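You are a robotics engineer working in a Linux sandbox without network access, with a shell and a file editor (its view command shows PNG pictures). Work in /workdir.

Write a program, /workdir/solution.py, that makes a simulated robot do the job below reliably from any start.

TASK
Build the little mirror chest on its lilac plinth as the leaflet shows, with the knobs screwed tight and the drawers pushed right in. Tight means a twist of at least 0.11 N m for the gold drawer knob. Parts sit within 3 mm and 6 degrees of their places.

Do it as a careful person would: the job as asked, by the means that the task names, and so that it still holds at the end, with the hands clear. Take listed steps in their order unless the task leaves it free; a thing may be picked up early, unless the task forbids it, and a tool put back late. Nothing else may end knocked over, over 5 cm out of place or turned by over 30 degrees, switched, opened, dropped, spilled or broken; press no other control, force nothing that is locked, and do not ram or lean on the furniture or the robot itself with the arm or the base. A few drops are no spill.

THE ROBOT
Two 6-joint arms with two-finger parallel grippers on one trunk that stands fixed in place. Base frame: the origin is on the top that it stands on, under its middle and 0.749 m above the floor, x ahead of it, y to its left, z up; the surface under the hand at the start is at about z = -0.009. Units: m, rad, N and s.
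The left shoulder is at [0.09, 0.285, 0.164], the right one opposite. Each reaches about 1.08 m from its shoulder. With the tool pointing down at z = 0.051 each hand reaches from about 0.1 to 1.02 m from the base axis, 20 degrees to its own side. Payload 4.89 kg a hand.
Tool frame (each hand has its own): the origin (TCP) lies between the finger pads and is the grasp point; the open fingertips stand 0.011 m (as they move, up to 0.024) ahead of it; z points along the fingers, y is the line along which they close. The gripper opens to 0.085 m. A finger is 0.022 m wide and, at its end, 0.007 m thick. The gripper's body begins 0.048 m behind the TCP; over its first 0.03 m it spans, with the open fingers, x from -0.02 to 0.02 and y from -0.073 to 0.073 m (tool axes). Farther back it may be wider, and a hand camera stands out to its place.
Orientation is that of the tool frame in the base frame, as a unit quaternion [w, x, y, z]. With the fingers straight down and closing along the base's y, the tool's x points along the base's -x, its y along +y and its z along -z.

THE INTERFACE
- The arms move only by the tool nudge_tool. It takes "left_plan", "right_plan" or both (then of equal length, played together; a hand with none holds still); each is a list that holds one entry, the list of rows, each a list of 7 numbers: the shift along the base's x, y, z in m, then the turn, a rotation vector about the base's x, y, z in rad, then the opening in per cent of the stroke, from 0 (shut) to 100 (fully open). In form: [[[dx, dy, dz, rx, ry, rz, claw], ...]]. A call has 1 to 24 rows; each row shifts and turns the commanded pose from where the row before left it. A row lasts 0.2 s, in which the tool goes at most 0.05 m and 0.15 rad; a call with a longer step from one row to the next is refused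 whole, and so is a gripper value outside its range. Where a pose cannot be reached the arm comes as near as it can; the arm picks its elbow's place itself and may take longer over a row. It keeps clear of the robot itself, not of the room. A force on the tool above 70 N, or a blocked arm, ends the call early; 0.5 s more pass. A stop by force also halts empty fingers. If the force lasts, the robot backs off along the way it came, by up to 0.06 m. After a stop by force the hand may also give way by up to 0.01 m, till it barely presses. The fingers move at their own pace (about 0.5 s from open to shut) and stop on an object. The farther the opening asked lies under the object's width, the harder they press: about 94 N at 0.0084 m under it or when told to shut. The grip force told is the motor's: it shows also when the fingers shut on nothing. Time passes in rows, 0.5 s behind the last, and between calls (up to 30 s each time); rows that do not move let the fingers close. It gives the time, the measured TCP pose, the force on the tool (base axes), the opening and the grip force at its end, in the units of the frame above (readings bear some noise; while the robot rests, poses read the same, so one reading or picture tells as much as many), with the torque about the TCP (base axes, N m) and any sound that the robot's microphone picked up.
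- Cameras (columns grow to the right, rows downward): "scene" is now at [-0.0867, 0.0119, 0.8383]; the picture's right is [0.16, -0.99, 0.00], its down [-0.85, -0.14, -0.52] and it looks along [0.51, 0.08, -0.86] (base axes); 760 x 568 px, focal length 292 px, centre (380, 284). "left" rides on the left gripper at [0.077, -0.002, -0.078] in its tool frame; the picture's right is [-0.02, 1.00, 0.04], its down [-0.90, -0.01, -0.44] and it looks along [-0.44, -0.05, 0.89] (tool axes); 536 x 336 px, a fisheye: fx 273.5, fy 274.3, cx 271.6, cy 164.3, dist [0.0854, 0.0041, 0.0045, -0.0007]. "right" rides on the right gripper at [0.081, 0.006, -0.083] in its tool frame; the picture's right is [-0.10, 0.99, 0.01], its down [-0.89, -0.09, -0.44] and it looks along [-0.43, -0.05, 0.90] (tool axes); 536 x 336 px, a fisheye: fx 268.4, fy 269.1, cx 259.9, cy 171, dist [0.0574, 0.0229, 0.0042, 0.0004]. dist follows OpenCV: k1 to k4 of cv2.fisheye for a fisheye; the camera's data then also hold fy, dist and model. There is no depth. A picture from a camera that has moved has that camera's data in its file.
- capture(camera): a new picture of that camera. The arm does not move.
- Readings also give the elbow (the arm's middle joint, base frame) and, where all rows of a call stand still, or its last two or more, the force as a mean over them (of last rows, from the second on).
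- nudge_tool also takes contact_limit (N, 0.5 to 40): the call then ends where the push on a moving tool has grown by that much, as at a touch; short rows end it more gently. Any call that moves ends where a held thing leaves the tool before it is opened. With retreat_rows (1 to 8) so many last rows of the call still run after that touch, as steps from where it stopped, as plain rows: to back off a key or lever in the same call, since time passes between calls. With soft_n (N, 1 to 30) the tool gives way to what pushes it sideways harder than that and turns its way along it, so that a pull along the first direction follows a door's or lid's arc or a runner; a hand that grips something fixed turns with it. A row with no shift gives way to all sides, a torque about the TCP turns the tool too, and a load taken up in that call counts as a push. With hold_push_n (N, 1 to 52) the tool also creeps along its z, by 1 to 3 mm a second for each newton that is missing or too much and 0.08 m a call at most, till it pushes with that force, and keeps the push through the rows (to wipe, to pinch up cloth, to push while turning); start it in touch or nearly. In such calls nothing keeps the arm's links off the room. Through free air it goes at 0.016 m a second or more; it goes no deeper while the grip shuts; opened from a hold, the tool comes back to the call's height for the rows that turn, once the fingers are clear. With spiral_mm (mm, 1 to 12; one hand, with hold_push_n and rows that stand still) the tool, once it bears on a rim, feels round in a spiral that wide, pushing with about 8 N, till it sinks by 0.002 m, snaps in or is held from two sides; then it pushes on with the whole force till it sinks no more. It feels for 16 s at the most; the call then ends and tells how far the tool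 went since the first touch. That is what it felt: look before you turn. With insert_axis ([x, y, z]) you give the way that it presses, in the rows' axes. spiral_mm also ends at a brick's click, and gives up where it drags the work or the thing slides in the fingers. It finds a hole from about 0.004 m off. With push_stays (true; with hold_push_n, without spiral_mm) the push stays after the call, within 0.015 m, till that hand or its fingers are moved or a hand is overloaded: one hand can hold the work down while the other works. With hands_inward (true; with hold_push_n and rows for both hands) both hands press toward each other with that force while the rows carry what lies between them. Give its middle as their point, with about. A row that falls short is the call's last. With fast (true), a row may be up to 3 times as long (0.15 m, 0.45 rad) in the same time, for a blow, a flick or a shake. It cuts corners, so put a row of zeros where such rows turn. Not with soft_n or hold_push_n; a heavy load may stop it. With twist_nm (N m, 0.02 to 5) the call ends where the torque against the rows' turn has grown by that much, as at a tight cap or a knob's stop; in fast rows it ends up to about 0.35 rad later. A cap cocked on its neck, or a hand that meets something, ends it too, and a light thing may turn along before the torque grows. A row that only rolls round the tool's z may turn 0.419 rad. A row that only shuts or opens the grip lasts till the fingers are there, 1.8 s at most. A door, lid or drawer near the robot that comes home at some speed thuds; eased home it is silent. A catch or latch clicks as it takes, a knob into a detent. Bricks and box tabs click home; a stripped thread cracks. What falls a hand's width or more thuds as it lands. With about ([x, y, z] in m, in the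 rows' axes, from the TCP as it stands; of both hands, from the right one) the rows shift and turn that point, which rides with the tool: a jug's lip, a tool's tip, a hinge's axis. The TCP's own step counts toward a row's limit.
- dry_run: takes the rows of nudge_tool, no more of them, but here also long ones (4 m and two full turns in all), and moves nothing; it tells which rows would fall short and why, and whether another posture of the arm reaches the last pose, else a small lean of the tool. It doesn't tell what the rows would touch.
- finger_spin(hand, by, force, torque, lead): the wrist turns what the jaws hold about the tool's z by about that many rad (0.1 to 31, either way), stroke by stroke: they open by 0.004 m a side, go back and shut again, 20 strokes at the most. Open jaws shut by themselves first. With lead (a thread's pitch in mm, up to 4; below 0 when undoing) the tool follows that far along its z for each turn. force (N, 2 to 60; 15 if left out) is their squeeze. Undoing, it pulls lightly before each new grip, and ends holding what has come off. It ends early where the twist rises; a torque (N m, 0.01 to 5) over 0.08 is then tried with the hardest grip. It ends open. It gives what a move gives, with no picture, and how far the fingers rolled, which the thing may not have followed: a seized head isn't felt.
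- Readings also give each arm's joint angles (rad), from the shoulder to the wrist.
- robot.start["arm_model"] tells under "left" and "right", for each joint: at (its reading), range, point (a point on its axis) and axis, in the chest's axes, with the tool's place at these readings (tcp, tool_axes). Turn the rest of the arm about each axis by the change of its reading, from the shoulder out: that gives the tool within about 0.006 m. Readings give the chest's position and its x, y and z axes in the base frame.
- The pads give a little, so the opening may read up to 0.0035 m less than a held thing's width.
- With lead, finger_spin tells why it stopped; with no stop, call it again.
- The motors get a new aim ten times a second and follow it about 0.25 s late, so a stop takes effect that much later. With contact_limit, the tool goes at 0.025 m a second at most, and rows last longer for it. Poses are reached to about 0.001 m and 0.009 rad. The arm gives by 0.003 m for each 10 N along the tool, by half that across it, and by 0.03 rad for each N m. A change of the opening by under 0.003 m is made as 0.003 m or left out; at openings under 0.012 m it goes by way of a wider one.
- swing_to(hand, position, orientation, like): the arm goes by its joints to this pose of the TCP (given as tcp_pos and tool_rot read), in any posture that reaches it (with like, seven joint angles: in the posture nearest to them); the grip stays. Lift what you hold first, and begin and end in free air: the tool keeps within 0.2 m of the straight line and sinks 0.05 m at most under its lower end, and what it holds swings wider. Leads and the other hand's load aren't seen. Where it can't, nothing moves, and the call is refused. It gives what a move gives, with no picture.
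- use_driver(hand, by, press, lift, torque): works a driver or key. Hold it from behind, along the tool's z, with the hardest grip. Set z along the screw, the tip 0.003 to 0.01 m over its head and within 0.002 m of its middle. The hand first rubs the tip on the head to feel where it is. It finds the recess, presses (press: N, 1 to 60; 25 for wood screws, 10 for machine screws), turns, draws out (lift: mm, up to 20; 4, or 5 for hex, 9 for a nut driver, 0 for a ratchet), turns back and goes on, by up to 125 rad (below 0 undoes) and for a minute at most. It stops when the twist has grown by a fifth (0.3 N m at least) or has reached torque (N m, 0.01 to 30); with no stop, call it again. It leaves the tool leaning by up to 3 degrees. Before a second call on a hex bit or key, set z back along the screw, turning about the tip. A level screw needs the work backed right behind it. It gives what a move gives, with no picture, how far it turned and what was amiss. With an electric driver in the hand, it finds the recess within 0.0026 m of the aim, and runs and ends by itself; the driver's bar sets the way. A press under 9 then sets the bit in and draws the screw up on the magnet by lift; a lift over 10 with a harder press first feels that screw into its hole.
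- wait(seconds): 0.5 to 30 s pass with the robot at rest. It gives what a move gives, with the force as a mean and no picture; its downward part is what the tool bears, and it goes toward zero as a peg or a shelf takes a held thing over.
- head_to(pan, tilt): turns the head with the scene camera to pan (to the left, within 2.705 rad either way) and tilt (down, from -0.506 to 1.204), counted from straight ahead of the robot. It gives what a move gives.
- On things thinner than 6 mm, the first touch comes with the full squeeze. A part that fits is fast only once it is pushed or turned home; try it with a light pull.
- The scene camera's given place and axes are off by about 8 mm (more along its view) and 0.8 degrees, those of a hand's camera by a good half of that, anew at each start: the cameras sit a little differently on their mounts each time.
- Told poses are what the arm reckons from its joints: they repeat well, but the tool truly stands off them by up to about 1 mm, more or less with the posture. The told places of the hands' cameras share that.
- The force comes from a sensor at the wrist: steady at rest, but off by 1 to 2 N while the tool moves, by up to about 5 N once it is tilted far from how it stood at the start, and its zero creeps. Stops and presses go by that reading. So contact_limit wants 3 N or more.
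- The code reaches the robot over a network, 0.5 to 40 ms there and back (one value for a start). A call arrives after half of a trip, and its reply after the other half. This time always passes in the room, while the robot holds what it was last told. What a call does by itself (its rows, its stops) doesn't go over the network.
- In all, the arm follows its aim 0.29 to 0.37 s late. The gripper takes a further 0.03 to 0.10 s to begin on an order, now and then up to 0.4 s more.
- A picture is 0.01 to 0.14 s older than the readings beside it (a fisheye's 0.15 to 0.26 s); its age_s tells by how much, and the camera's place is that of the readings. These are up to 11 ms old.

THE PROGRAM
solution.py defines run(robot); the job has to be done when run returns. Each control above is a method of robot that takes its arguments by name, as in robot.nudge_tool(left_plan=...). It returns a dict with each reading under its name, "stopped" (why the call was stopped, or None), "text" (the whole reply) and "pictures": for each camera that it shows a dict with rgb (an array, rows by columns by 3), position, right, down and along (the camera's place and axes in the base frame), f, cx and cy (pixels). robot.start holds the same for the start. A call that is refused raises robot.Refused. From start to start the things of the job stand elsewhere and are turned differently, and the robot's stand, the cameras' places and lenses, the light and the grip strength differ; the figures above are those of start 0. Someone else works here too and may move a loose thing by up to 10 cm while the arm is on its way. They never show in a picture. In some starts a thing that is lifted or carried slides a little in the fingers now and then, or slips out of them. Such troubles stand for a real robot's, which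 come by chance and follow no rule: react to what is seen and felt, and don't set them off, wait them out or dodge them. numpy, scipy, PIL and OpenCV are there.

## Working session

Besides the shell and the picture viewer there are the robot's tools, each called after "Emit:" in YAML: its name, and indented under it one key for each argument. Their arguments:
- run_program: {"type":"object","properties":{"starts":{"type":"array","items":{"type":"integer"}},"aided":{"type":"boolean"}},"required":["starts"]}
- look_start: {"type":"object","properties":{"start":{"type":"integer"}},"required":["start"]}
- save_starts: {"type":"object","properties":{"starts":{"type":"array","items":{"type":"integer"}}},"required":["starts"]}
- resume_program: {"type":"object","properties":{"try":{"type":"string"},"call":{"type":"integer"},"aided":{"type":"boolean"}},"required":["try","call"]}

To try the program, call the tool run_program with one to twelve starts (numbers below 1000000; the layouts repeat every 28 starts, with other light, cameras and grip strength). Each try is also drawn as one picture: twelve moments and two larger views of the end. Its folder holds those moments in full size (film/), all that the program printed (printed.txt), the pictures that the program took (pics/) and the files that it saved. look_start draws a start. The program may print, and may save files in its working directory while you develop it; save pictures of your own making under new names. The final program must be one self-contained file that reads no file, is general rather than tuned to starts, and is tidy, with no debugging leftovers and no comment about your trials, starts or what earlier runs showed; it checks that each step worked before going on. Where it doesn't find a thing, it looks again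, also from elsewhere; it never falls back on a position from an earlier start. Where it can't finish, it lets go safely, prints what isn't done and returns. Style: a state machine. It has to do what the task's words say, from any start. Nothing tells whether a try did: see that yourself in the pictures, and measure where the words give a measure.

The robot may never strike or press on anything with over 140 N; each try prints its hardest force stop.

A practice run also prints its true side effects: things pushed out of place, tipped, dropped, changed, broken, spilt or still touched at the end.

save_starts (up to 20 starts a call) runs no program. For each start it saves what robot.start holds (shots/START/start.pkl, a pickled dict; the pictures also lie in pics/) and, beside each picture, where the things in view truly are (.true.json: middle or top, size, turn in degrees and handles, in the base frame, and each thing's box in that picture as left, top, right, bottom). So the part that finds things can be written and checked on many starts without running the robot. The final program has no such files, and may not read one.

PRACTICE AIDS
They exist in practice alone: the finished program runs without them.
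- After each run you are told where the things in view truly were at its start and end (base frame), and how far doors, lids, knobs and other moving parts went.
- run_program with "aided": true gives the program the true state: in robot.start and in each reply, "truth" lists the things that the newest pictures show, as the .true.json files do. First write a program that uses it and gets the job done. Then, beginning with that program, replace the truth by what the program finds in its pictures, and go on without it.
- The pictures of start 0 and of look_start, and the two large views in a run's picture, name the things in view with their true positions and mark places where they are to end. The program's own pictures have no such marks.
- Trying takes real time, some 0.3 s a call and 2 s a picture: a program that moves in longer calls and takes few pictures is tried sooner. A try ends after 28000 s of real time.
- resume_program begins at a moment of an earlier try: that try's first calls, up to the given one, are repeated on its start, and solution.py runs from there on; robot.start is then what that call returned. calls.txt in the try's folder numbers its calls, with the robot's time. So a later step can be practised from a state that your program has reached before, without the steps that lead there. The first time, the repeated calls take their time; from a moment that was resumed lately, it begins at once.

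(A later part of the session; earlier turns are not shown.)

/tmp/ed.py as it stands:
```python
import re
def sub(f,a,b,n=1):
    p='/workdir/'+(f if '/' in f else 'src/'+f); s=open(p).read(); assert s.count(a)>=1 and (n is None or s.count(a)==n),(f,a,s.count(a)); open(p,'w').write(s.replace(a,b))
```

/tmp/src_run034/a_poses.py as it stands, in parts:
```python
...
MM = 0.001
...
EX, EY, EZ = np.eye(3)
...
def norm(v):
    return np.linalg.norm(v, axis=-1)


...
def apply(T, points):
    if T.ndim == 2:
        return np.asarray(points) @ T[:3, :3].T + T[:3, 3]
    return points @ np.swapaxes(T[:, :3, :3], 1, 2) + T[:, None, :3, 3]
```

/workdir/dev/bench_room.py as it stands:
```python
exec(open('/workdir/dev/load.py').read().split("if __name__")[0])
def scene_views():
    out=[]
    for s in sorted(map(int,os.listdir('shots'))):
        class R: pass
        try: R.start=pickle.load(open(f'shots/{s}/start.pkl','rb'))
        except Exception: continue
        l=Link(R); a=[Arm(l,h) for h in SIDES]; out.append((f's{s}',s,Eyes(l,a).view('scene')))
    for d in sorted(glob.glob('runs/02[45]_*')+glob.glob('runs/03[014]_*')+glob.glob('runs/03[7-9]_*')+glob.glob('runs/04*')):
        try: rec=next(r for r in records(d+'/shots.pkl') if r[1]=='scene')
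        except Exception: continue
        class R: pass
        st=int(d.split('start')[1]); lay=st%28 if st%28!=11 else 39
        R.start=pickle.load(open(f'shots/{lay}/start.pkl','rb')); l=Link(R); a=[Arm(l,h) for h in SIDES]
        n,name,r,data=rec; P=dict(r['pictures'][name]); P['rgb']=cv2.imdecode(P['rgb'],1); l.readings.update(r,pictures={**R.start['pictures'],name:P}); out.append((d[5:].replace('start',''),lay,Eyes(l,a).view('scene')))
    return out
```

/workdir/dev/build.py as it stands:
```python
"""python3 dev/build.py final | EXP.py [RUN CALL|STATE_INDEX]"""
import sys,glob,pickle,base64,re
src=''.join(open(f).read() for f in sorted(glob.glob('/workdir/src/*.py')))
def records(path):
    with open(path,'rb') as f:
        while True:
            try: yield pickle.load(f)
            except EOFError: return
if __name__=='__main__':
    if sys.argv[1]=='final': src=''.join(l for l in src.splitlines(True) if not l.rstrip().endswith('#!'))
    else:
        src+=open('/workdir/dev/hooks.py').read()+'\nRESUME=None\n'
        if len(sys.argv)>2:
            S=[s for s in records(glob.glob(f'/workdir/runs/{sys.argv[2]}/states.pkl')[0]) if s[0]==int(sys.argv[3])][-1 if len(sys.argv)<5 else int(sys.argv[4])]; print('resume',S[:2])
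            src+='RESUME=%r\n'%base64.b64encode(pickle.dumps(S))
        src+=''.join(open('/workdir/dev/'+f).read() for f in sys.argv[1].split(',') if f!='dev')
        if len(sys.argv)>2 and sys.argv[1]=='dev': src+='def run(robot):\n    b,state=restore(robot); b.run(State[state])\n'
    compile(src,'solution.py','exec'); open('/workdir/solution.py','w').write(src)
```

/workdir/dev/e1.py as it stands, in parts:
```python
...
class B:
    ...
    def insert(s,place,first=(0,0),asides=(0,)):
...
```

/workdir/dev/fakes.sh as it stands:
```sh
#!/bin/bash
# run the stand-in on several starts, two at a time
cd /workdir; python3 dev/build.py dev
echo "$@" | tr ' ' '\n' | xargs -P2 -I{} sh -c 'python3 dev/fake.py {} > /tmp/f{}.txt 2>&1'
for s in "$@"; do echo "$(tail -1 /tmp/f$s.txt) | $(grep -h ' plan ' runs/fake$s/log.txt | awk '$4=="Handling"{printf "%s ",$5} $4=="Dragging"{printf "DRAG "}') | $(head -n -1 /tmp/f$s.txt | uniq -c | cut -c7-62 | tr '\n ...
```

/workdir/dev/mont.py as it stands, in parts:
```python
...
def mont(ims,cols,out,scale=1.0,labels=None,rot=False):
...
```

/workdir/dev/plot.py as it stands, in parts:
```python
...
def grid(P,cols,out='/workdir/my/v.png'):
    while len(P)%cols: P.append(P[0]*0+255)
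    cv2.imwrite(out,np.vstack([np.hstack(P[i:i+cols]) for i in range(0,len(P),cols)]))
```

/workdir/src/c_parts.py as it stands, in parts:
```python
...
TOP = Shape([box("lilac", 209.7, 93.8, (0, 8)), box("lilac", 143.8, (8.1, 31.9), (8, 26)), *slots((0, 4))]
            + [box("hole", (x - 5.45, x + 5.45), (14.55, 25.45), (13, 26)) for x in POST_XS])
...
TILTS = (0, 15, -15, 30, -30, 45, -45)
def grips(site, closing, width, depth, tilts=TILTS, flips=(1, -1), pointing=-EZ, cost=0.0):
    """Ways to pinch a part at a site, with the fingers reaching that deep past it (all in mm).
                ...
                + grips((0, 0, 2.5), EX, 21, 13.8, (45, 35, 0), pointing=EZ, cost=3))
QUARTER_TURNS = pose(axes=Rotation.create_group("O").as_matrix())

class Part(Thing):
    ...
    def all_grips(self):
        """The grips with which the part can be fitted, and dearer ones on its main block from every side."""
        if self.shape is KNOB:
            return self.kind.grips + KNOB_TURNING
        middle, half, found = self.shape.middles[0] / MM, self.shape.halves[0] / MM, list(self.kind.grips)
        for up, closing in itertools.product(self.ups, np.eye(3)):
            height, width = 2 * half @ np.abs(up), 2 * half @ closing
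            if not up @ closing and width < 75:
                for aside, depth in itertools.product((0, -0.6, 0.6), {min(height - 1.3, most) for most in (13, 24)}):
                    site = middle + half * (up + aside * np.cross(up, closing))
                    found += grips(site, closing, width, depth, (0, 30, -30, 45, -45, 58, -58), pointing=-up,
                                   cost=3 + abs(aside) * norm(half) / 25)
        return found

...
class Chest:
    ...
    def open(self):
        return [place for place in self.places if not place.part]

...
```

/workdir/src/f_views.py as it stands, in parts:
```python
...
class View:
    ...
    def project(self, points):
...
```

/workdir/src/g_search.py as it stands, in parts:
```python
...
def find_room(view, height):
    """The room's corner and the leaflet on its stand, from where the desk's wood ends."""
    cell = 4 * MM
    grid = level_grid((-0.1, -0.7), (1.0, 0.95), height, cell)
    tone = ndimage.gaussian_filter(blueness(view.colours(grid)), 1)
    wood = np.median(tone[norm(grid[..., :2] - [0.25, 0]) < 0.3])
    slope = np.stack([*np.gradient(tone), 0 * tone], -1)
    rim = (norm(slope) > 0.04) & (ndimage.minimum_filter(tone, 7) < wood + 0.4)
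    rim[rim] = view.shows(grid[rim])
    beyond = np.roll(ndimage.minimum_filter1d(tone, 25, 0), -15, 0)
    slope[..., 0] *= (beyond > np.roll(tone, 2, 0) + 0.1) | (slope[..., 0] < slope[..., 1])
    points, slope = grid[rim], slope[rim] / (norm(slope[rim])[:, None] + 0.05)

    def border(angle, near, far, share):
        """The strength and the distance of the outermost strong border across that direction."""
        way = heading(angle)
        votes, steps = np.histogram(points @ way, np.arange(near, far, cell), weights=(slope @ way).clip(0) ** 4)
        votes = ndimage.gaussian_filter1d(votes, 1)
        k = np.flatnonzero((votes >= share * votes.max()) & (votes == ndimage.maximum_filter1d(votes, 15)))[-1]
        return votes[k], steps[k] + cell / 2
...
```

```bash
cd /workdir && python3 - <<'E'
import sys; sys.path.insert(0,'dev')
from ed import sub
sub('g_search.py','''    wood = np.median(tone[norm(grid[..., :2] - [0.25, 0]) < 0.3])
''','''    wood, wall = np.median(tone[norm(grid[..., :2] - [0.25, 0]) < 0.3]), np.median(tone[grid[..., 0] > 0.8])
''')
sub('g_search.py','''< wood + 0.4)''','''< wood + 0.65 * (wall - wood))''')
sub('g_search.py','''    beyond = np.roll(ndimage.minimum_filter1d(tone, 25, 0), -15, 0)
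    slope[..., 0] *= (beyond > np.roll(tone, 2, 0) + 0.1) | (slope[..., 0] < slope[..., 1])
''','''    least_rise, usual_rise = (np.roll(ndimage.percentile_filter(tone, rank, (25, 1)), -15, 0) - np.roll(tone, 2, 0)
                              for rank in (0, 35))
    slope[..., 0] *= (least_rise > np.maximum(0.1, 0.6 * usual_rise)) | (slope[..., 0] < slope[..., 1])
''')
E
cat > /tmp/t1.py <<'E'
exec(open('/workdir/dev/bench_room.py').read())
V=scene_views(); ims=[];lab=[]
for n,lay,v in V:
    c,l=find_room(v,-.005)
    if n in('s8','s27','s10','s22','031_27','034_28','034_31','034_37','034_47','034_49','s17','s21'):
        im=np.array(v.picture['rgb']); s=l.shape.solids[0]
        for T,P in[(c.pose,[[0,0,0],[0,-1.2,0]]),(c.pose,[[0,0,0],[-.8,0,0]]),(l.pose,[[0,s.low[1],0],[0,s.high[1],0],[0,s.high[1],s.high[2]],[0,s.low[1],s.high[2]],[0,s.low[1],0]])]: cv2.polylines(im,[v.project(apply(T,np.array(P,float))).astype(np.int32)],False,(0,255,0),1)
        ims.append(im[90:400,130:630]); lab.append(n)
mont(ims,4,'my/v.png',.9,lab)
E
python3 /tmp/t1.py
```

```text
(no output)
```

View /workdir/my/v.png

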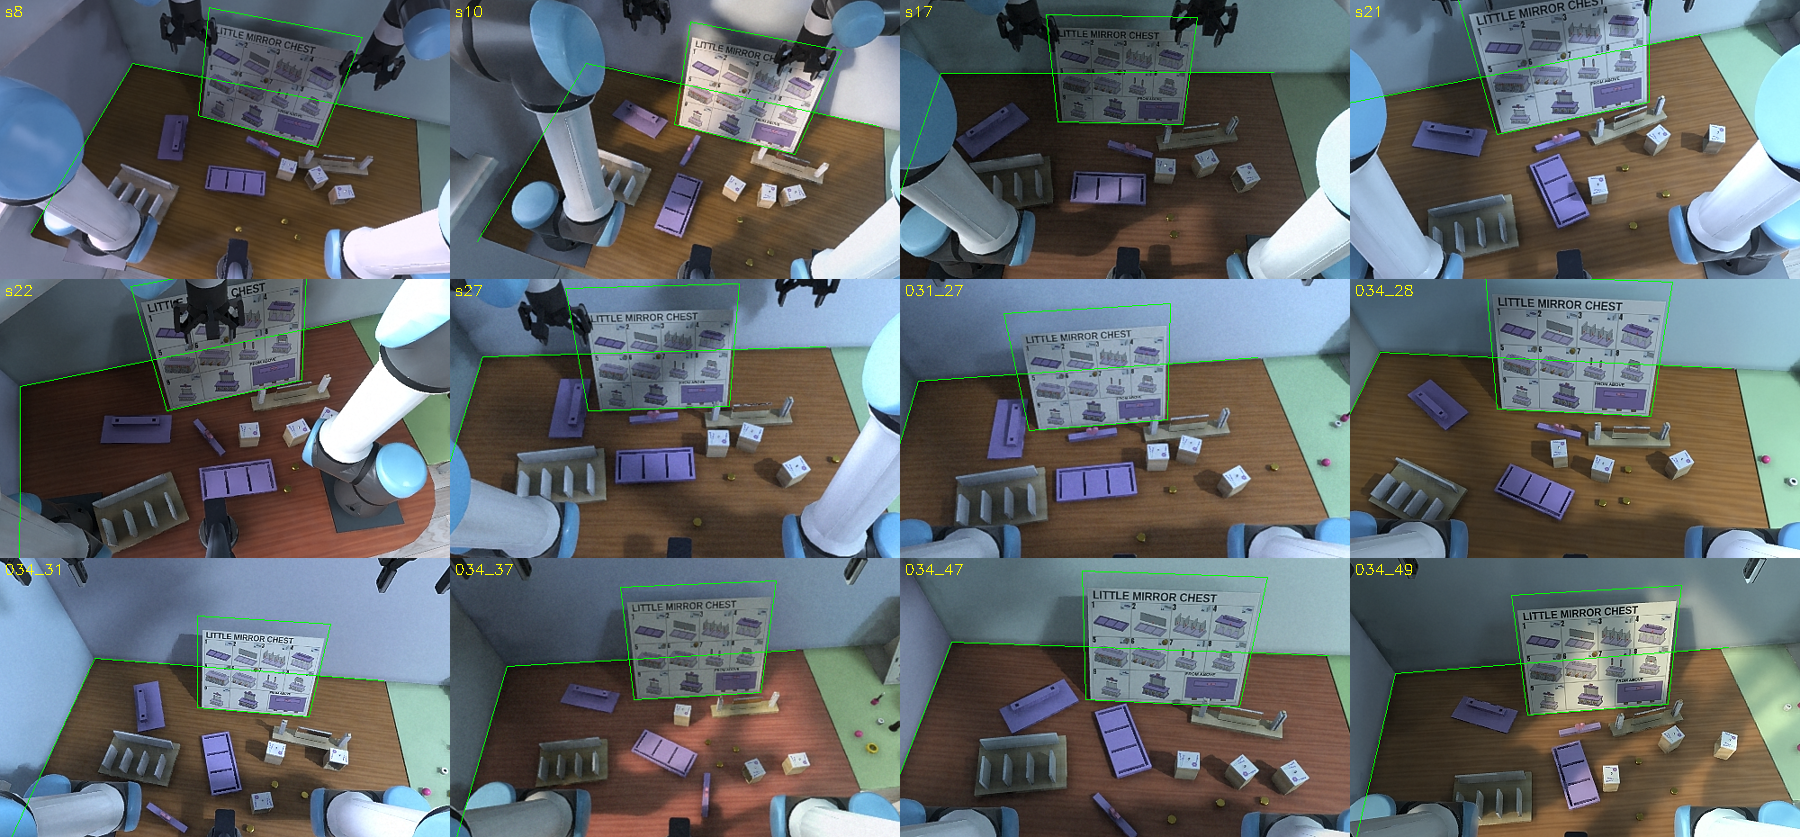

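```bash
cd /workdir; bash dev/fakes.sh 8 27 10 22 | cut -c1-150
```

```text
start 8 t 910 calls 591 pics 142 cpu 58 | DRAG drawer  | 1 The chest is built.;
start 27 t 801 calls 486 pics 103 cpu 115 | rail DRAG rail drawer knob knob rail knob rail knob rail knob rail knob rail knob rail knob rail knob rail
start 10 t 983 calls 632 pics 149 cpu 128 | drawer DRAG drawer drawer rail  | 1 The chest is built.;
start 22 t 1002 calls 641 pics 147 cpu 91 | drawer rail knob DRAG short  | 1 The chest is built.;
```

```bash
cd /workdir && cat dev/bench3.py | head -30; timeout 570 python3 dev/bench3.py 2>&1 | tail -45 | cut -c1-130
```

```text
"""6-dof search against the truth"""
from load import *
import load,time
from multiprocessing import Pool
CASES=[(run[5:],*c) for run in sorted(glob.glob('runs/029_*')) for c in pickle.load(open(run+'/drops.pkl','rb'))]
CASES+=[('030_start15','post',np.array([.478,-.321,0]),[n for n in shots('030_start15') if 985<n<=1001],[dict(centre=[.466,-.36,.047])]),('030_start18','short wall',np.array([.2,.113,0]),[n for n in shots('030_start18') if 237<n<=256],[dict(centre=[.176,.052,.049])])]
def case(c):
    run,name,p,ns,T=c; S=shots(run); b=view_of(S[ns[0]])[1]; L=b.desk.fixtures[4]; L.pose=L.at(-9); return b,[view_of(S[n])[0] for n in ns]
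def new(model,views,desk,region):
    found=[]
    field=EdgeField(model,views,desk,region)
    for part in (p for _ in range(3) if not any(s>.65 for s,_ in found) for p in field.guesses(5)):
        locate([part], views, desk.things, [slack(2, 2, 2, 2), slack(4, 8, 4, 8)], enough=0.85)
        if not overlaps(part, [thing for thing in desk.things if thing.shape not in RACKS], 3 * MM):
            shown = min(1, max(seen_share(part, view, desk.things) for view in views) / 0.8)
            found.append((likeness(part, views, desk.things) * colour_share(part, views, desk.things) * shown, part))
    return sorted(found, key=lambda pair: -pair[0])
def one(c):
    run,name,p,ns,T=c; b,V=case(c); t0=time.time(); b.desk.things=[t for t in b.desk.things if isinstance(t,Part) or t.shape in RACKS or t.shape is PLINTH or not(T and t.gap(np.array([T[0]['centre']]),1.)[0]<.003)]
    F=fallen_sightings(Part(KINDS[name],pose(),b.chest.scale),V,b.desk,around(p,.17))
    tag='%s:%d %s'%(run.split('start')[1],ns[0],name[:2])
    if not F: return tag+' none',np.zeros((170,200,3),np.uint8)
    s,part=F[0]; s=rating(part,V,b.desk,part.look_alikes); err=norm(part.middle[:2]-T[0]['centre'][:2])*1000 if T else -1; nxt=max([0]+[x for x,q in F if norm(q.middle-part.middle)>.008])
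    v=V[0]; im=cv2.getRectSubPix(draw(v,[part],(),1),(200,170),tuple(map(float,v.project(part.middle))))
    return '%s %.2f/%.2f e%.0f %.0fs'%(tag,s,nxt,err,time.time()-t0),im
if __name__=='__main__':
    C=sorted([c for c in CASES if len(sys.argv)<2 or c[1][:2] in sys.argv[1:]],key=lambda c:c[1]); R=Pool(2).map(one,C,1); print('; '.join(r[0] for r in R))
    mont([r[1] for r in R],9,'my/v.png',.85,[' '.join(r[0].split()[:3:2])[:12] for r in R],True)
1:218 dr 0.82/0.50 e115 31s; 22:224 dr 0.75/0.55 e78 32s; 22:284 dr 0.73/0.59 e238 13s; 5:224 dr 0.75/0.00 e1 11s; 5:280 dr 0.77/0
```

```bash
cd /workdir && grep -n " plan \|site\|TROUBLE" runs/fake27/log.txt | cut -c1-110 | head -34; cat dev/top.py; cat dev/whynot.py | head -30; cat src/e_desk.py
```

```text
22:   92 #89 site [-33.1, 0.5, 0.0, 0.0, 0.0, 91.0] 11.68 ['rail']
24:   92 #89 plan Handling rail left 8.54 tilt 0.0
32:  119 #105 plan Seating long wall right 3.51 tilt 0.0
49:  160 #136 plan Dragging long wall right 1.07 tilt 0.0
55:  183 #150 plan Seating short wall right 3.37 tilt 0.0
72:  211 #177 plan Seating short wall right 3.4 tilt 0.0
89:  247 #205 plan Seating short wall right 3.62 tilt 0.0
106:  291 #235 plan Seating short wall left 6.02 tilt 30.0
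122:  325 #261 plan Handling rail left 3.67 tilt 0.0
130:  350 #277 plan Handling drawer left 3.01 tilt 0.0
138:  373 #293 plan Handling knob left 3.46 tilt 0.0
146:  396 #309 plan Handling knob left 3.45 tilt 0.0
154:  420 #324 TROUBLE there is no way to fit the top
157:  420 #324 plan Handling rail left 4.67 tilt 0.0
165:  441 #339 plan Handling knob right 3.59 tilt 55.0
173:  465 #355 TROUBLE there is no way to fit the top
176:  465 #355 plan Handling rail left 4.67 tilt 0.0
184:  488 #371 plan Handling knob left 4.67 tilt 55.0
192:  509 #386 TROUBLE there is no way to fit the top
195:  509 #386 plan Handling rail left 5.67 tilt 0.0
203:  530 #401 plan Handling knob right 7.01 tilt 0.0
211:  555 #417 TROUBLE there is no way to fit the top
214:  555 #417 plan Handling rail left 5.67 tilt 0.0
222:  578 #433 plan Handling knob left 8.17 tilt 45.0
230:  599 #448 TROUBLE there is no way to fit the top
233:  599 #448 plan Handling rail left 6.67 tilt 0.0
241:  620 #463 plan Handling knob right 10.15 tilt 45.0
249:  643 #479 TROUBLE there is no way to fit the top
252:  643 #479 plan Handling rail left 6.67 tilt 0.0
260:  666 #495 plan Handling knob left 11.46 tilt 0.0
268:  687 #510 TROUBLE there is no way to fit the top
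271:  687 #510 plan Handling rail left 7.67 tilt 0.0
279:  708 #525 plan Handling knob right 13.59 tilt 55.0
287:  731 #541 TROUBLE there is no way to fit the top
"""top view of the desk model: python3 dev/top.py RUN:CALL ... -> my/v.png"""
from load import *
import load
def topview(b,k=620,label=''):
    im=np.full((int(.9*k),int(1.3*k),3),255,np.uint8); P=lambda p:np.round(np.c_[(.7-p[...,1].ravel())*k,(.8-p[...,0].ravel())*k]).astype(np.int32)
    for t in b.desk.fixtures+b.desk.things:
        for m,h,f in zip(t.shape.middles,t.shape.halves,t.shape.full):
            if f: cv2.polylines(im,[cv2.convexHull(P(t.to_world(m+h*CORNERS)))],True,(0,0,0) if t in b.desk.things else (150,150,150),1,cv2.LINE_AA)
        if t.shape in (DRAWER,PLINTH) and t.pose[2,2]>.9: cv2.arrowedLine(im,*map(tuple,P(np.array([t.at()[:3,3],t.at(0,45 if t.shape is DRAWER else -90)[:3,3]]))),(255,0,0),1,cv2.LINE_AA)
    if b.site: cv2.polylines(im,[cv2.convexHull(P(apply(b.site.pose,Site.FOOT)))],True,(0,160,0),1,cv2.LINE_AA)
    for a in b.desk.arms: cv2.circle(im,tuple(P(a.tool[:3,3])[0]),5,(0,0,255),-1)
    cv2.putText(im,label,(5,20),0,.7,(200,0,0),2); return im
if __name__=='__main__':
    mont([topview(state(a.split(':')[0],int((a+':9999').split(':')[1])),430,a) for a in sys.argv[1:]],3,'my/v.png',1)
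"""python3 dev/whynot.py RUN[:CALL] KIND"""
import sys; sys.path.insert(0,'/workdir/dev')
from load import *
a=sys.argv[1]; b=state(a.split(':')[0],int((a+':9999').split(':')[1])); d=b.desk
for part in [p for p in b.lookout.loose if p.kind.name==sys.argv[2]][:1]:
    print(mm(part.middle,0))
    for arm in d.arms:
        for g in part.kind.grips[:int(sys.argv[3]) if len(sys.argv)>3 else 8]:
            T=part.pose@part.twins@part.tool_for(g); T=T[T[:,2,2]<-.3][:1 if part.kind.name!='x' else 9]
            for t in T:
                W=[why(d,arm,w,g.width*part.scale+PICK_GAP) for w in backed(t,(0,.03,HOVER))[0]]
                print(arm.side,round(g.tilt/DEG),r1(t[:3,0]),W[0],'|',W[2],'| ref',[len(d.refuges(arm,w)) for w in backed(t,(0,HOVER))[0]])
    P=list(picks(d,part)); print([(p.arm.side,round(p.grip.tilt/DEG),round(p.cost,1),round(min(put_in(d,b.chest,p,pl).cost for pl in b.chest.open if pl.kind is part.kind),1)) for p in P])


# ------------------------------------------------------------------ the desk and the ways across it

WINDOW_SILL = box("white", (-2000, -570), (-78, 0), (130, 210))
CORNER = Shape([box("wall", (-8, 300), 4000, 4000), box("wall", 4000, (-15, 300), 4000), WINDOW_SILL], None)
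POLE = Shape([box("grey", (-110, 45), 70, (0, 130)), disc("grey", 120, (-20, 45)), box("grey", (-110, -20), 70, (0, 900))], None)
BASE_PLATE = Shape([box("grey", 200, 200, (-2, 2))], None)
LEAFLET_LEAN = 30 * DEG


class Desk:
    """What is known to stand on and around the desk, and how the arms get past it."""

    FAR, ELBOW_ROOM, ABOVE_ALL, LOW_COST = 0.03, 0.018, 0.106, 50
    POSTURES = ((-0.35, 1.2, 0.9), (-0.15, 0.5, 0.35), (0.05, 0.65, 0.75))
    PARKED = np.array([[pan, *posture, np.pi / 2, 0]
                       for posture in POSTURES for pan in (0, 0.5, 1.1, 1.4, 1.65, -0.5, -0.8, -1, -1.3, -1.6)])

    def __init__(self, arms):
        self.arms, self.height, self.things = arms, 0.0, []
        self.fixtures = [Thing(POLE, pose()), *(Thing(BASE_PLATE, pose(arm.linkage.base * [1, 1, 0])) for arm in arms)]
        self.parkings = {arm: arm.linkage.place(self.PARKED[:1])[0] for arm in arms}
        self.chance = np.random.default_rng(0)

    def set_room(self, corner, leaflet):
        self.fixtures[3:] = corner, leaflet
        for arm in self.arms:
            spots = arm.linkage.place(self.PARKED)[0]
            self.parkings[arm] = np.array([spots[0], *spots[1:][self.clearance(arm, spots[1:], Arm.STROKE) > 0.012]])

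    def among(self, things):
        """The desk as it would be with just these things on it."""
        desk = copy.copy(self)
        desk.things = list(things)
        return desk

    def without(self, *things):
        return self.among(thing for thing in self.things if thing not in things)

    def other(self, arm):
        return self.arms[arm is self.arms[0]]

    def clearance(self, arm, tools, width, load=None, beside=None):
        """How far the arm, the hand and its load keep from everything else, for each tool pose.

        load is a thing posed in the tool frame, and beside the other hand (out of the way if left
        out). A pose out of reach counts as -1.
        """
        tools = np.reshape(tools, (-1, 4, 4))
        joints, margins = arm.linkage.solve(tools)
        result = np.full(len(tools), -1.0)
        reached = margins > 0
        if not reached.any():
            return result
        tools, radii = tools[reached], Linkage.RADII
        spheres = arm.linkage.place(joints[reached])[1]
        own = hand_points(width, load)
        points = apply(tools, own)
        gaps = [points[..., 2] - self.height, (spheres[..., 2] - radii - self.ELBOW_ROOM - self.height)[:, Linkage.WRIST]]
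        other = self.other(arm)
        things = self.without(arm.load, other.load).things + self.fixtures
        if beside:
            things += [beside, other.load.placed(beside.pose @ other.hold)] if other.load else [beside]
        for thing in things:
            near = thing.gap(tools[:, :3, 3], 1.0) < norm(own).max() + self.FAR
            gap = np.full((len(tools), 1), self.FAR)
            gap[near, 0] = thing.gap(points[near], self.FAR).min(1)
            gaps += [gap, (thing.gap(spheres, 0.13) - radii - self.ELBOW_ROOM * (thing in self.things))[:, 4:]]
        others = other.linkage.spheres(beside.pose) if beside else other.spheres[None, :3]
        few, trunk, wrist, upper = points[:, ::7], slice(0, Linkage.WRIST.start), Linkage.WRIST, Linkage.UPPER
        for a, b, reach in ((few, spheres[:, trunk], 0.028 + radii[trunk]),
                            (few, others, 0.02 + radii[:others.shape[1]]),
                            (spheres, others, 0.017 + radii[:, None] + radii[:others.shape[1]]),
                            (spheres[:, wrist], spheres[:, upper], 0.018 + radii[wrist, None] + radii[upper])):
            gap = (norm(a[:, :, None] - b[:, None]) - reach).min(2)
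            gaps.append(np.minimum(gap, 10 * gap))
        gaps.append(3 * (norm(points - spheres[:, wrist.start, None]) - Linkage.WRIST_HOUSING))
        result[reached] = np.min([gap.min(1) for gap in gaps], 0)
        Desk.last = gaps, things, beside  #!
        return result

    def headroom(self, tools, width, load=None):
        """How high the hand and its load are above the desk, for one tool pose or several."""
        return apply(tools, hand_points(width, load))[..., 2].min(-1) - self.height

    def lifted(self, tool, extra, width, load=None):
        """The pose, raised if need be till hand and load are that far above all loose things."""
        return pose(EZ * max(0.0, self.ABOVE_ALL + extra - self.headroom(tool, width, load))) @ tool

    def route(self, arm, goal, beside):
        """A clear way for the arm, or None. If it can, it goes straight up, across above all things, and down.

        An arm whose last way has failed takes one at random.
        """
        width, load = max(arm.width, arm.opening), arm.load and arm.load.placed(arm.hold)
        clearance = functools.partial(self.clearance, arm, width=width, load=load, beside=beside)
        stops = np.array([self.lifted(end @ pose(-EZ * back), extra, width, load) for back in (0, 0.08)
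                          for extra in (-1, 0.012, 0.06, 0.135) for end in (arm.aim, goal)])
        count, joints = len(stops), arm.linkage.solve(stops)[0]
        detours = (self.chance.dirichlet([0.4] * 3, 80) @ [*joints[4:6], self.PARKED[0]]
                   + self.chance.normal(size=(80, 6)) * self.chance.uniform(0.05, 0.45, (80, 1)))
        stops = np.vstack([stops, arm.linkage.place(detours)[0]])
        joints, room, index = arm.linkage.solve(stops)[0], clearance(stops), np.arange(len(stops))
        room[0] = max(room[0], 0)
        straight = (np.maximum(index, index[:, None]) < count) & ((index + index[:, None]) % 2 == 0)
        costs = norm((joints[:, None] - joints) * [2, 2, 2, 1, 1, 1]) + 0.05
        costs *= self.chance.uniform(0.25 if arm.snagged else 1, 1, costs.shape)
        costs[(self.headroom(stops, width, load) < self.ABOVE_ALL)[:, None] & ~straight] += self.LOW_COST
        costs[room < np.where(index < count, np.clip(room[index % 2], 0, 0.008), 0.018)] = np.inf
        costs = np.maximum(costs, costs.T)

        @functools.lru_cache(maxsize=None)
        def leg(a, b):
            """The path from one stop to another, and what it really costs."""
            path = (arm.line if straight[a, b] else arm.linkage.sweep)(stops[a], stops[b])
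            if clearance(finer(stops[a], path)).min() < min(room[a], room[b], 0.016) - 0.004:
                return path, np.inf
            high = straight[a, b] or self.headroom(path, width, load).min() >= self.ABOVE_ALL
            return path, costs[a, b] if high else costs[a, b] % self.LOW_COST + self.LOW_COST

        for _ in range(120):
            before, way = csgraph.dijkstra(costs, indices=0, return_predecessors=True)[1], [1]
            while way[0] > 0:
                way.insert(0, before[way[0]])
            if way[0] < 0:
                break
            dearer = next((pair for pair in zip(way, way[1:]) if leg(*pair)[1] > costs[pair] + 1), None)
            if not dearer:
                return np.vstack([leg(*pair)[0] for pair in zip(way, way[1:])])
            alike = [norm(joints - joints[k]) < 0.5 for k in dearer]
            costs += 0.3 * np.outer(*alike) * ~straight
            costs[dearer] = leg(*dearer)[1]
        return None

    def reach(self, arm, goal):
        """Bring the arm to the goal, with the other one giving way if need be; tells whether it can."""
        other = self.other(arm)
        for spot in [other.aim, *([] if other.busy else self.refuges(arm, [goal, arm.aim])[:4])]:
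            path = self.route(arm, goal, hand_at(spot, other.width))
            if path is not None and (spot is other.aim or self.withdraw(other, spot)):
                arm.journey(path)
                return True
        return False

    def travel(self, arm, goal):
        if not (self.reach(arm, goal) or self.reach(arm, self.parkings[arm][0]) and self.reach(arm, goal)):
            no_way(self, arm, goal)  #!
            raise Trouble(f"the {arm.side} arm has no clear way")

    def withdraw(self, arm, spot):
        """Bring the arm to the spot if there is a clear way; tells whether there is."""
        path = self.route(arm, spot, self.other(arm).hand)
        if path is not None and apart(arm.aim, spot)[0] > 0.01:
            arm.journey(path)
        return path is not None

    def back_off(self, arm):
        """Draw the hand back along its fingers, slowly at first, as far as the robot and the room allow."""
        path = arm.aim @ pose(-np.multiply.outer(np.linspace(0, 1, 7)[1:] ** 1.7 * 0.07, EZ))
        gaps = self.among([]).clearance(arm, [arm.aim, *path], arm.width, beside=self.other(arm).hand)
        arm.follow(path[np.minimum.accumulate(gaps[1:]) >= min(gaps[0], 2 * MM)])
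        arm.aim = arm.tool

    def loosen(self, arm):
        """Edge the arm out of a tight spot by small steps."""
        load = arm.load and arm.load.placed(arm.hold)
        for _ in range(6):
            tools = [arm.aim, *arm.aim @ moved(self.chance.uniform(-5, 5, (60, 6)) * Arm.RESOLUTION)]
            best = self.clearance(arm, tools, arm.width, load, self.other(arm).hand).clip(max=0.012).argmax()
            if best == 0:
                break
            arm.follow([tools[best]])

    def refuges(self, arm, tools):
        """The parkings in which the other arm leaves room for these poses, best first."""
        other, tools = self.other(arm), np.reshape(tools, (-1, 4, 4))
        spots, radii = self.parkings[other], np.r_[Linkage.RADII, 0.09]
        own, others = (np.hstack([linkage.spheres(poses), apply(poses, [-0.06 * EZ])])
                       for linkage, poses in ((arm.linkage, tools), (other.linkage, spots)))
        gaps = (norm(own[None, :, :, None] - others[:, None, None]) - radii - radii[:, None])[..., 3:].min((2, 3))
        order = np.argsort(0.004 * norm(other.linkage.solve(spots)[0] - other.joints) - gaps.clip(max=0.1).mean(1))
        clearance = functools.partial(self.among([]).clearance, arm, tools[0], 0.03)
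        return [spots[k] for k in order if gaps[k, 0] > 0.012
                or gaps[k, 0] > -0.03 and clearance(beside=hand_at(spots[k], other.width)) > 5 * MM]

    def make_way(self, arm, tools):
        """Park the other arm where it is least in the way of these poses."""
        any(self.withdraw(self.other(arm), spot) for spot in self.refuges(arm, tools)[:4])


def finer(start, path):
    return np.vstack([between(a, b, 2) for a, b in zip([start, *path], path)])
```

```bash
cd /workdir && python3 dev/whynot.py fake27:90 top 10 | cut -c1-170; cd dev && python3 top.py fake27:90 fake27:262 031_start27:130
```

```text
[481.0, 355.0, 13.0]
left 0 [1.0, 0.1, 0.0] reach [-0.11, 0.15, 2.31, 2.47, 1.57, 3.08] | reach [-0.11, -0.05, 2.19, 2.14, 1.57, 3.08] | ref [28, 28]
left 0 [-1.0, -0.1, 0.0] leaflet[0] -10 | leaflet[0] 26 | ref [28, 28]
left 15 [1.0, 0.1, 0.3] reach [-0.13, 0.12, 2.5, 2.88, 1.55, 3.07] | reach [-0.13, -0.22, 2.44, 2.48, 1.55, 3.06] | ref [28, 28]
left 15 [-1.0, -0.1, -0.3] leaflet[0] -6 | ok | ref [28, 28]
left -15 [1.0, 0.1, -0.3] reach [-0.11, 0.25, 2.12, 2.1, 1.58, 3.09] | reach [-0.1, 0.15, 1.93, 1.82, 1.58, 3.09] | ref [28, 28]
left -15 [-1.0, -0.1, 0.3] leaflet[0] -13 | leaflet[0] 6 | ref [28, 28]
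left 30 [0.9, 0.0, 0.5] reach [-0.14, 0.23, 2.67, 3.42, 1.53, 3.06] | reach [-0.16, -0.31, 2.69, 2.9, 1.52, 3.05] | ref [28, 28]
left 30 [-0.9, -0.0, -0.5] leaflet[0] -2 | wrist-self[2] 28 | ref [28, 28]
left -30 [0.9, 0.0, -0.5] reach [-0.1, 0.38, 1.91, 1.78, 1.59, 3.1] | reach [-0.1, 0.37, 1.67, 1.52, 1.59, 3.1] | ref [28, 28]
left -30 [-0.9, -0.0, 0.5] leaflet-arm[23] -26 | leaflet-arm[26] -27 | ref [28, 28]
right 0 [1.0, 0.1, 0.0] leaflet[0] -10 | leaflet[0] 12 | ref [19, 19]
right 0 [-1.0, -0.1, 0.0] leaflet[0] -10 | leaflet[0] 26 | ref [19, 19]
right 15 [1.0, 0.1, 0.3] leaflet[0] -6 | ok | ref [19, 19]
right 15 [-1.0, -0.1, -0.3] leaflet[0] -6 | ok | ref [19, 19]
right -15 [1.0, 0.1, -0.3] reach [0.85, 1.23, 0.38, 1.43, 1.38, -2.36] | reach [0.83, 1.3, 0.0, 1.11, 1.39, -2.38] | ref [19, 19]
right -15 [-1.0, -0.1, 0.3] reach [0.85, 1.23, 0.38, 1.43, 1.38, 0.78] | reach [0.83, 1.3, 0.0, 1.11, 1.39, 0.76] | ref [19, 19]
right 30 [0.9, 0.0, 0.5] leaflet[0] -2 | ok | ref [19, 18]
right 30 [-0.9, -0.0, -0.5] leaflet[0] -2 | ok | ref [19, 18]
right -30 [0.9, 0.0, -0.5] reach [0.8, 1.43, 0.0, 1.03, 1.22, -2.46] | reach [0.77, 1.33, 0.0, 0.92, 1.24, -2.5] | ref [19, 19]
right -30 [-0.9, -0.0, 0.5] reach [0.8, 1.43, 0.0, 1.03, 1.22, 0.68] | reach [0.77, 1.33, 0.0, 0.92, 1.24, 0.64] | ref [19, 19]
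[]
```

View /workdir/my/v.png

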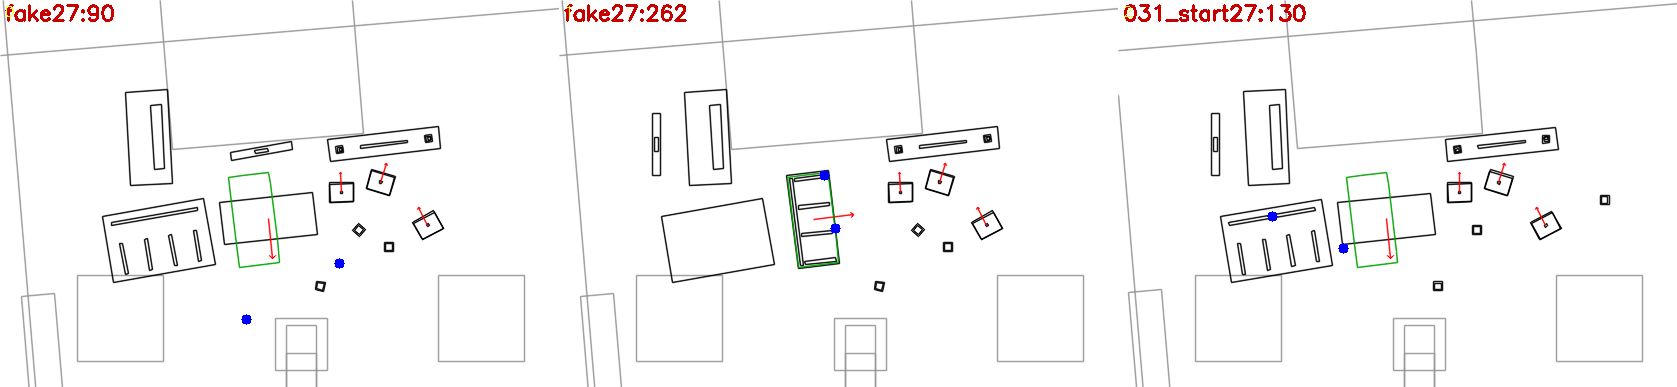

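```bash
cd /workdir && python3 - <<'E'
import sys; sys.path.insert(0,'dev')
from ed import sub
sub('c_parts.py','''QUARTER_TURNS =''','''RIDGE_ENDS = [grip for x in (-40, 40) for grip in grips((x, 20, 26), EY, 24, 15, TILTS[:5], cost=3)]
QUARTER_TURNS =''')
sub('c_parts.py','''        middle, half, found = self.shape.middles[0] / MM, self.shape.halves[0] / MM, list(self.kind.grips)
''','''        middle, half = self.shape.middles[0] / MM, self.shape.halves[0] / MM
        found = self.kind.grips + RIDGE_ENDS * (self.shape is TOP)
''')
E
bash dev/fakes.sh 27 | cut -c1-150
```

```text
start 27 t 967 calls 622 pics 147 cpu 102 | rail DRAG top drawer  | 1 The chest is built.;
```

```bash
cd /workdir && timeout 575 python3 dev/bench3.py 2>&1 | tail -1 | tr ';' '\n' | awk '{printf "%s %s %s %s; ",$1,$2,$3,$4}'
```

```text
1:218 dr 0.82/0.50 e115; 22:224 dr 0.75/0.55 e78; 22:284 dr 0.73/0.59 e238; 5:224 dr 0.75/0.00 e1; 5:280 dr 0.77/0.00 e-1; 6:229 dr 0.69/0.50 e1; 6:286 dr 0.80/0.35 e0; 7:193 dr 0.67/0.64 e1; 7:231 dr 0.77/0.32 e1; 1:246 kn 0.61/0.44 e1; 1:274 kn 0.75/0.42 e241; 22:254 kn 0.39/0.35 e-1; 22:314 kn 0.54/0.34 e0; 5:253 kn 1.00/0.00 e-1; 6:257 kn 0.89/0.00 e1; 6:313 kn 0.88/0.00 e143; 7:260 kn 0.80/0.00 e0; 1:105 lo 0.80/0.00 e0; 22:108 lo 0.89/0.00 e1; 5:111 lo 0.82/0.00 e1; 6:110 lo 0.85/0.00 e0; 7:112 lo 0.83/0.00 e2; 1:331 pa 0.66/0.64 e-1; 22:372 pa 0.61/0.58 e1; 6:368 pa 0.77/0.00 e1; 7:315 pa 0.00/0.00 e1; 1:302 po 0.80/0.00 e0; 22:341 po 0.71/0.28 e0; 5:316 po 0.70/0.46 e101; 6:341 po 0.47/0.43 e134; 7:287 po 0.87/0.00 e0; 15:989 po 0.76/0.00 e0; 1:359 ra 0.80/0.00 e0; 5:349 ra 0.81/0.00 e1; 6:398 ra 0.86/0.00 e1; 7:342 ra 0.85/0.00 e1; 1:132 sh 0.79/0.00 e0; 1:161 sh 0.78/0.00 e1; 22:135 sh 0.64/0.63 e211; 22:162 sh 0.74/0.00 e0; 5:140 sh 0.79/0.00 e0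; 5:167 sh 0.75/0.00 e1; 6:139 sh 0.80/0.00 e0; 6:171 sh 0.71/0.48 e0; 7:139 sh 0.74/0.51 e0; 18:241 sh 0.78/0.00 e0; 1:189 to 0.80/0.00 e1; 22:193 to 0.70/0.29 e0; 5:194 to 0.77/0.00 e1; 6:202 to 0.81/0.00 e1; 7:166 to 0.89/0.00 e1; 
```

```bash
cd /workdir && sed -n '/^def colour_share/,$p' src/g_search.py | grep -v "^$" | sed -n 1,75p; sed -n '/^def rating/,/^def [a-z]*_*s/p' src/g_search.py | head -30
```

```text
def colour_share(thing, views, others):
    """The share of the thing's visible surface that has a colour it may have, in the view with least glare."""
    points, names, shares = thing.to_world(thing.shape.face_points), thing.shape.face_colours, [0]
    for view in views:
        colours = view.colours(points)
        lilac, blue = is_lilac(colours), blueness(colours)
        fitting = np.select([np.isin(names, ("lilac", "pink")), names == "gold", names == "white", names == "mirror"],
                            [lilac, blue < -0.85, ~lilac & (blue > -1.1), True], ~lilac)
        shares.append(share(fitting[view.shows(points, dict.fromkeys([thing, *others]))]))
    return max(shares)
def likeness(thing, views, others):
    """How well the thing's edges agree with the views, from 0 to about 1."""
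    return share(edge_support([thing], views, others)) / thing.shape.clarity
def groove_support(post, view, others):
    """How surely the view shows both lips of a post's groove; in between if it can't tell."""
    edges = view.edges(post, others, 2)
    x, y, _ = post.to_own(edges.points).T / MM
    lips = [on_edge(edges)[np.hypot(x - 8, y - side) < 1.2] for side in (-3.1, 3.1)]
    ahead, aside, _ = post.to_own(view.eye)
    return min(map(np.mean, lips)) if min(map(len, lips)) > 8 and ahead > abs(aside) else 0.4
def around(point, reach):
    """The square region of the desk around a point."""
    return point[:2] + np.array([[-reach], [reach]])
def overlaps(thing, others, depth, beneath=False):
    """Whether the thing, or if asked the room beneath it, reaches that deep into one of the others."""
    points = thing.to_world(np.vstack([thing.shape.face_points[::5], thing.shape.middles[0]]))
    if beneath:
        points = np.vstack([points * [1, 1, share] for share in (1, 0.6, 0.2)])
    return any(other.gap(points, 0.1).min() < -depth or other.shape is thing.shape and norm(other.middle - thing.middle) < 6 * MM
               for other in others if other is not thing)
def guesses(models, views, desk, region, order=1):
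    """Copies of a group of things, set where the outline of the first one's main block shows, with a score for each.
    The models lie square to the axes, as they would on a desk at height zero.
    """
    first = models[0].shape.solids[0]
    corners = models[0].to_world(np.array([first.low, first.high]))
    lid, half = np.r_[corners.mean(0)[:2], corners[:, 2].max()], np.ptp(corners, axis=0)[:2] / 2
    is_round = first.round and np.isclose(*half)
    for score, spot in likely_spots(views, half, desk.height + lid[2], region, 2 if is_round else order, is_round)[:60]:
        things = [model.placed(spot @ pose(-lid) @ model.pose) for model in models]
        if not overlaps(things[0], desk.things, 3 * MM) and not overlaps(things[0], desk.fixtures, 25 * MM):
            yield score, things
def pin_down(things, views, others, slacks=(slack(8, 8, 1),)):
    """Fit a group of things every way round that has a like outline; tells how well they then agree with the views."""
    first, near = things[0], best_views(things[0], views, others)
    sides = np.sort(first.shape.halves[0][np.abs(first.pose[2, :3]) < 0.7])
    moves = spins(first.to_world(first.shape.middles[0]), 4 if sides[-1] < 1.4 * sides[0] else 2)
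    seen = locate(things, near, others, slacks, moves=moves)
    return seen / first.shape.clarity * colour_share(first, near, [*things, *others])
def sightings(models, views, desk, region, tries, freedom=slack(8, 8, 1)):
    """Some guesses where a group of things stands, fitted and scored; best first."""
    found = [(pin_down(things, views, desk.things, [freedom]), things[0])
             for _, things in itertools.islice(guesses(models, views, desk, region), tries)]
    return sorted(found, key=lambda pair: -pair[0])
class EdgeField:
    """The edges in the space above a region that could be those of a missing part.
    Each cell holds a matrix A, such that d A d tells how well an edge along d agrees with the views there.
    """
    CELL = 2.5 * MM
    def __init__(self, model, views, desk, region):
        self.model, self.desk = model, desk
        heights = desk.height + np.arange(0, 0.14, self.CELL)
        self.grid = np.stack([level_grid(*region, height, self.CELL) for height in heights], 2)
        agreement, coloured = (sum(each) / len(views) for each in zip(*map(self.evidence, views)))
        self.cells = agreement * coloured[..., None, None] ** 2
        for thing in desk.things + desk.fixtures:
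            self.blank(thing, 2 * MM if thing in desk.things else 8 * MM)
    def blank(self, thing, margin):
        self.cells *= ((thing.gap(self.grid, 0.02) - margin) / (5 * MM)).clip(0, 1)[..., None, None]
    def evidence(self, view):
        """One view's share of the matrices, and where it shows a colour that the part may have."""
        blue, light = blueness(view.image), view.image.mean(2)
        coloured = ((blue > np.percentile(blue, 25) + 0.4) & (light > 0.6 * np.median(light))
                    & (is_lilac(view.image) == (self.model.shape.colours[0] == "lilac")))
        explained, known = np.zeros_like(coloured), self.desk.things
def rating(part, views, desk, moves=(pose(),)):
    """Fit a part that may lie any way up; tells how likely it then is to be there, from 0 to about 1."""
    locate([part], views, desk.things, [slack(2, 2, 2, 2), slack(5, 12, 5, 15)], moves=moves, enough=0.85)
    core = part.to_world(0.8 * part.shape.face_points + 0.2 * part.shape.middles[0])
    if np.any([thing.gap(core, 0.01) < 0 for thing in desk.without(part).things + desk.fixtures], 0).mean() > 0.15:
        return 0.0
    shown = min(1, max(seen_share(part, view, desk.things) for view in views) / 0.8)
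    return likeness(part, views, desk.things) * colour_share(part, views, desk.things) * shown


def fallen_sightings(model, views, desk, region):
```

```bash
cd /workdir && python3 dev/build.py dev && rm -rf /tmp/src_run037 && cp -r src /tmp/src_run037 && df -h /workdir | tail -1 && du -sh runs
```

```text
/dev/vda        252G  8.5G   73G  11% /
6.3G	runs
```

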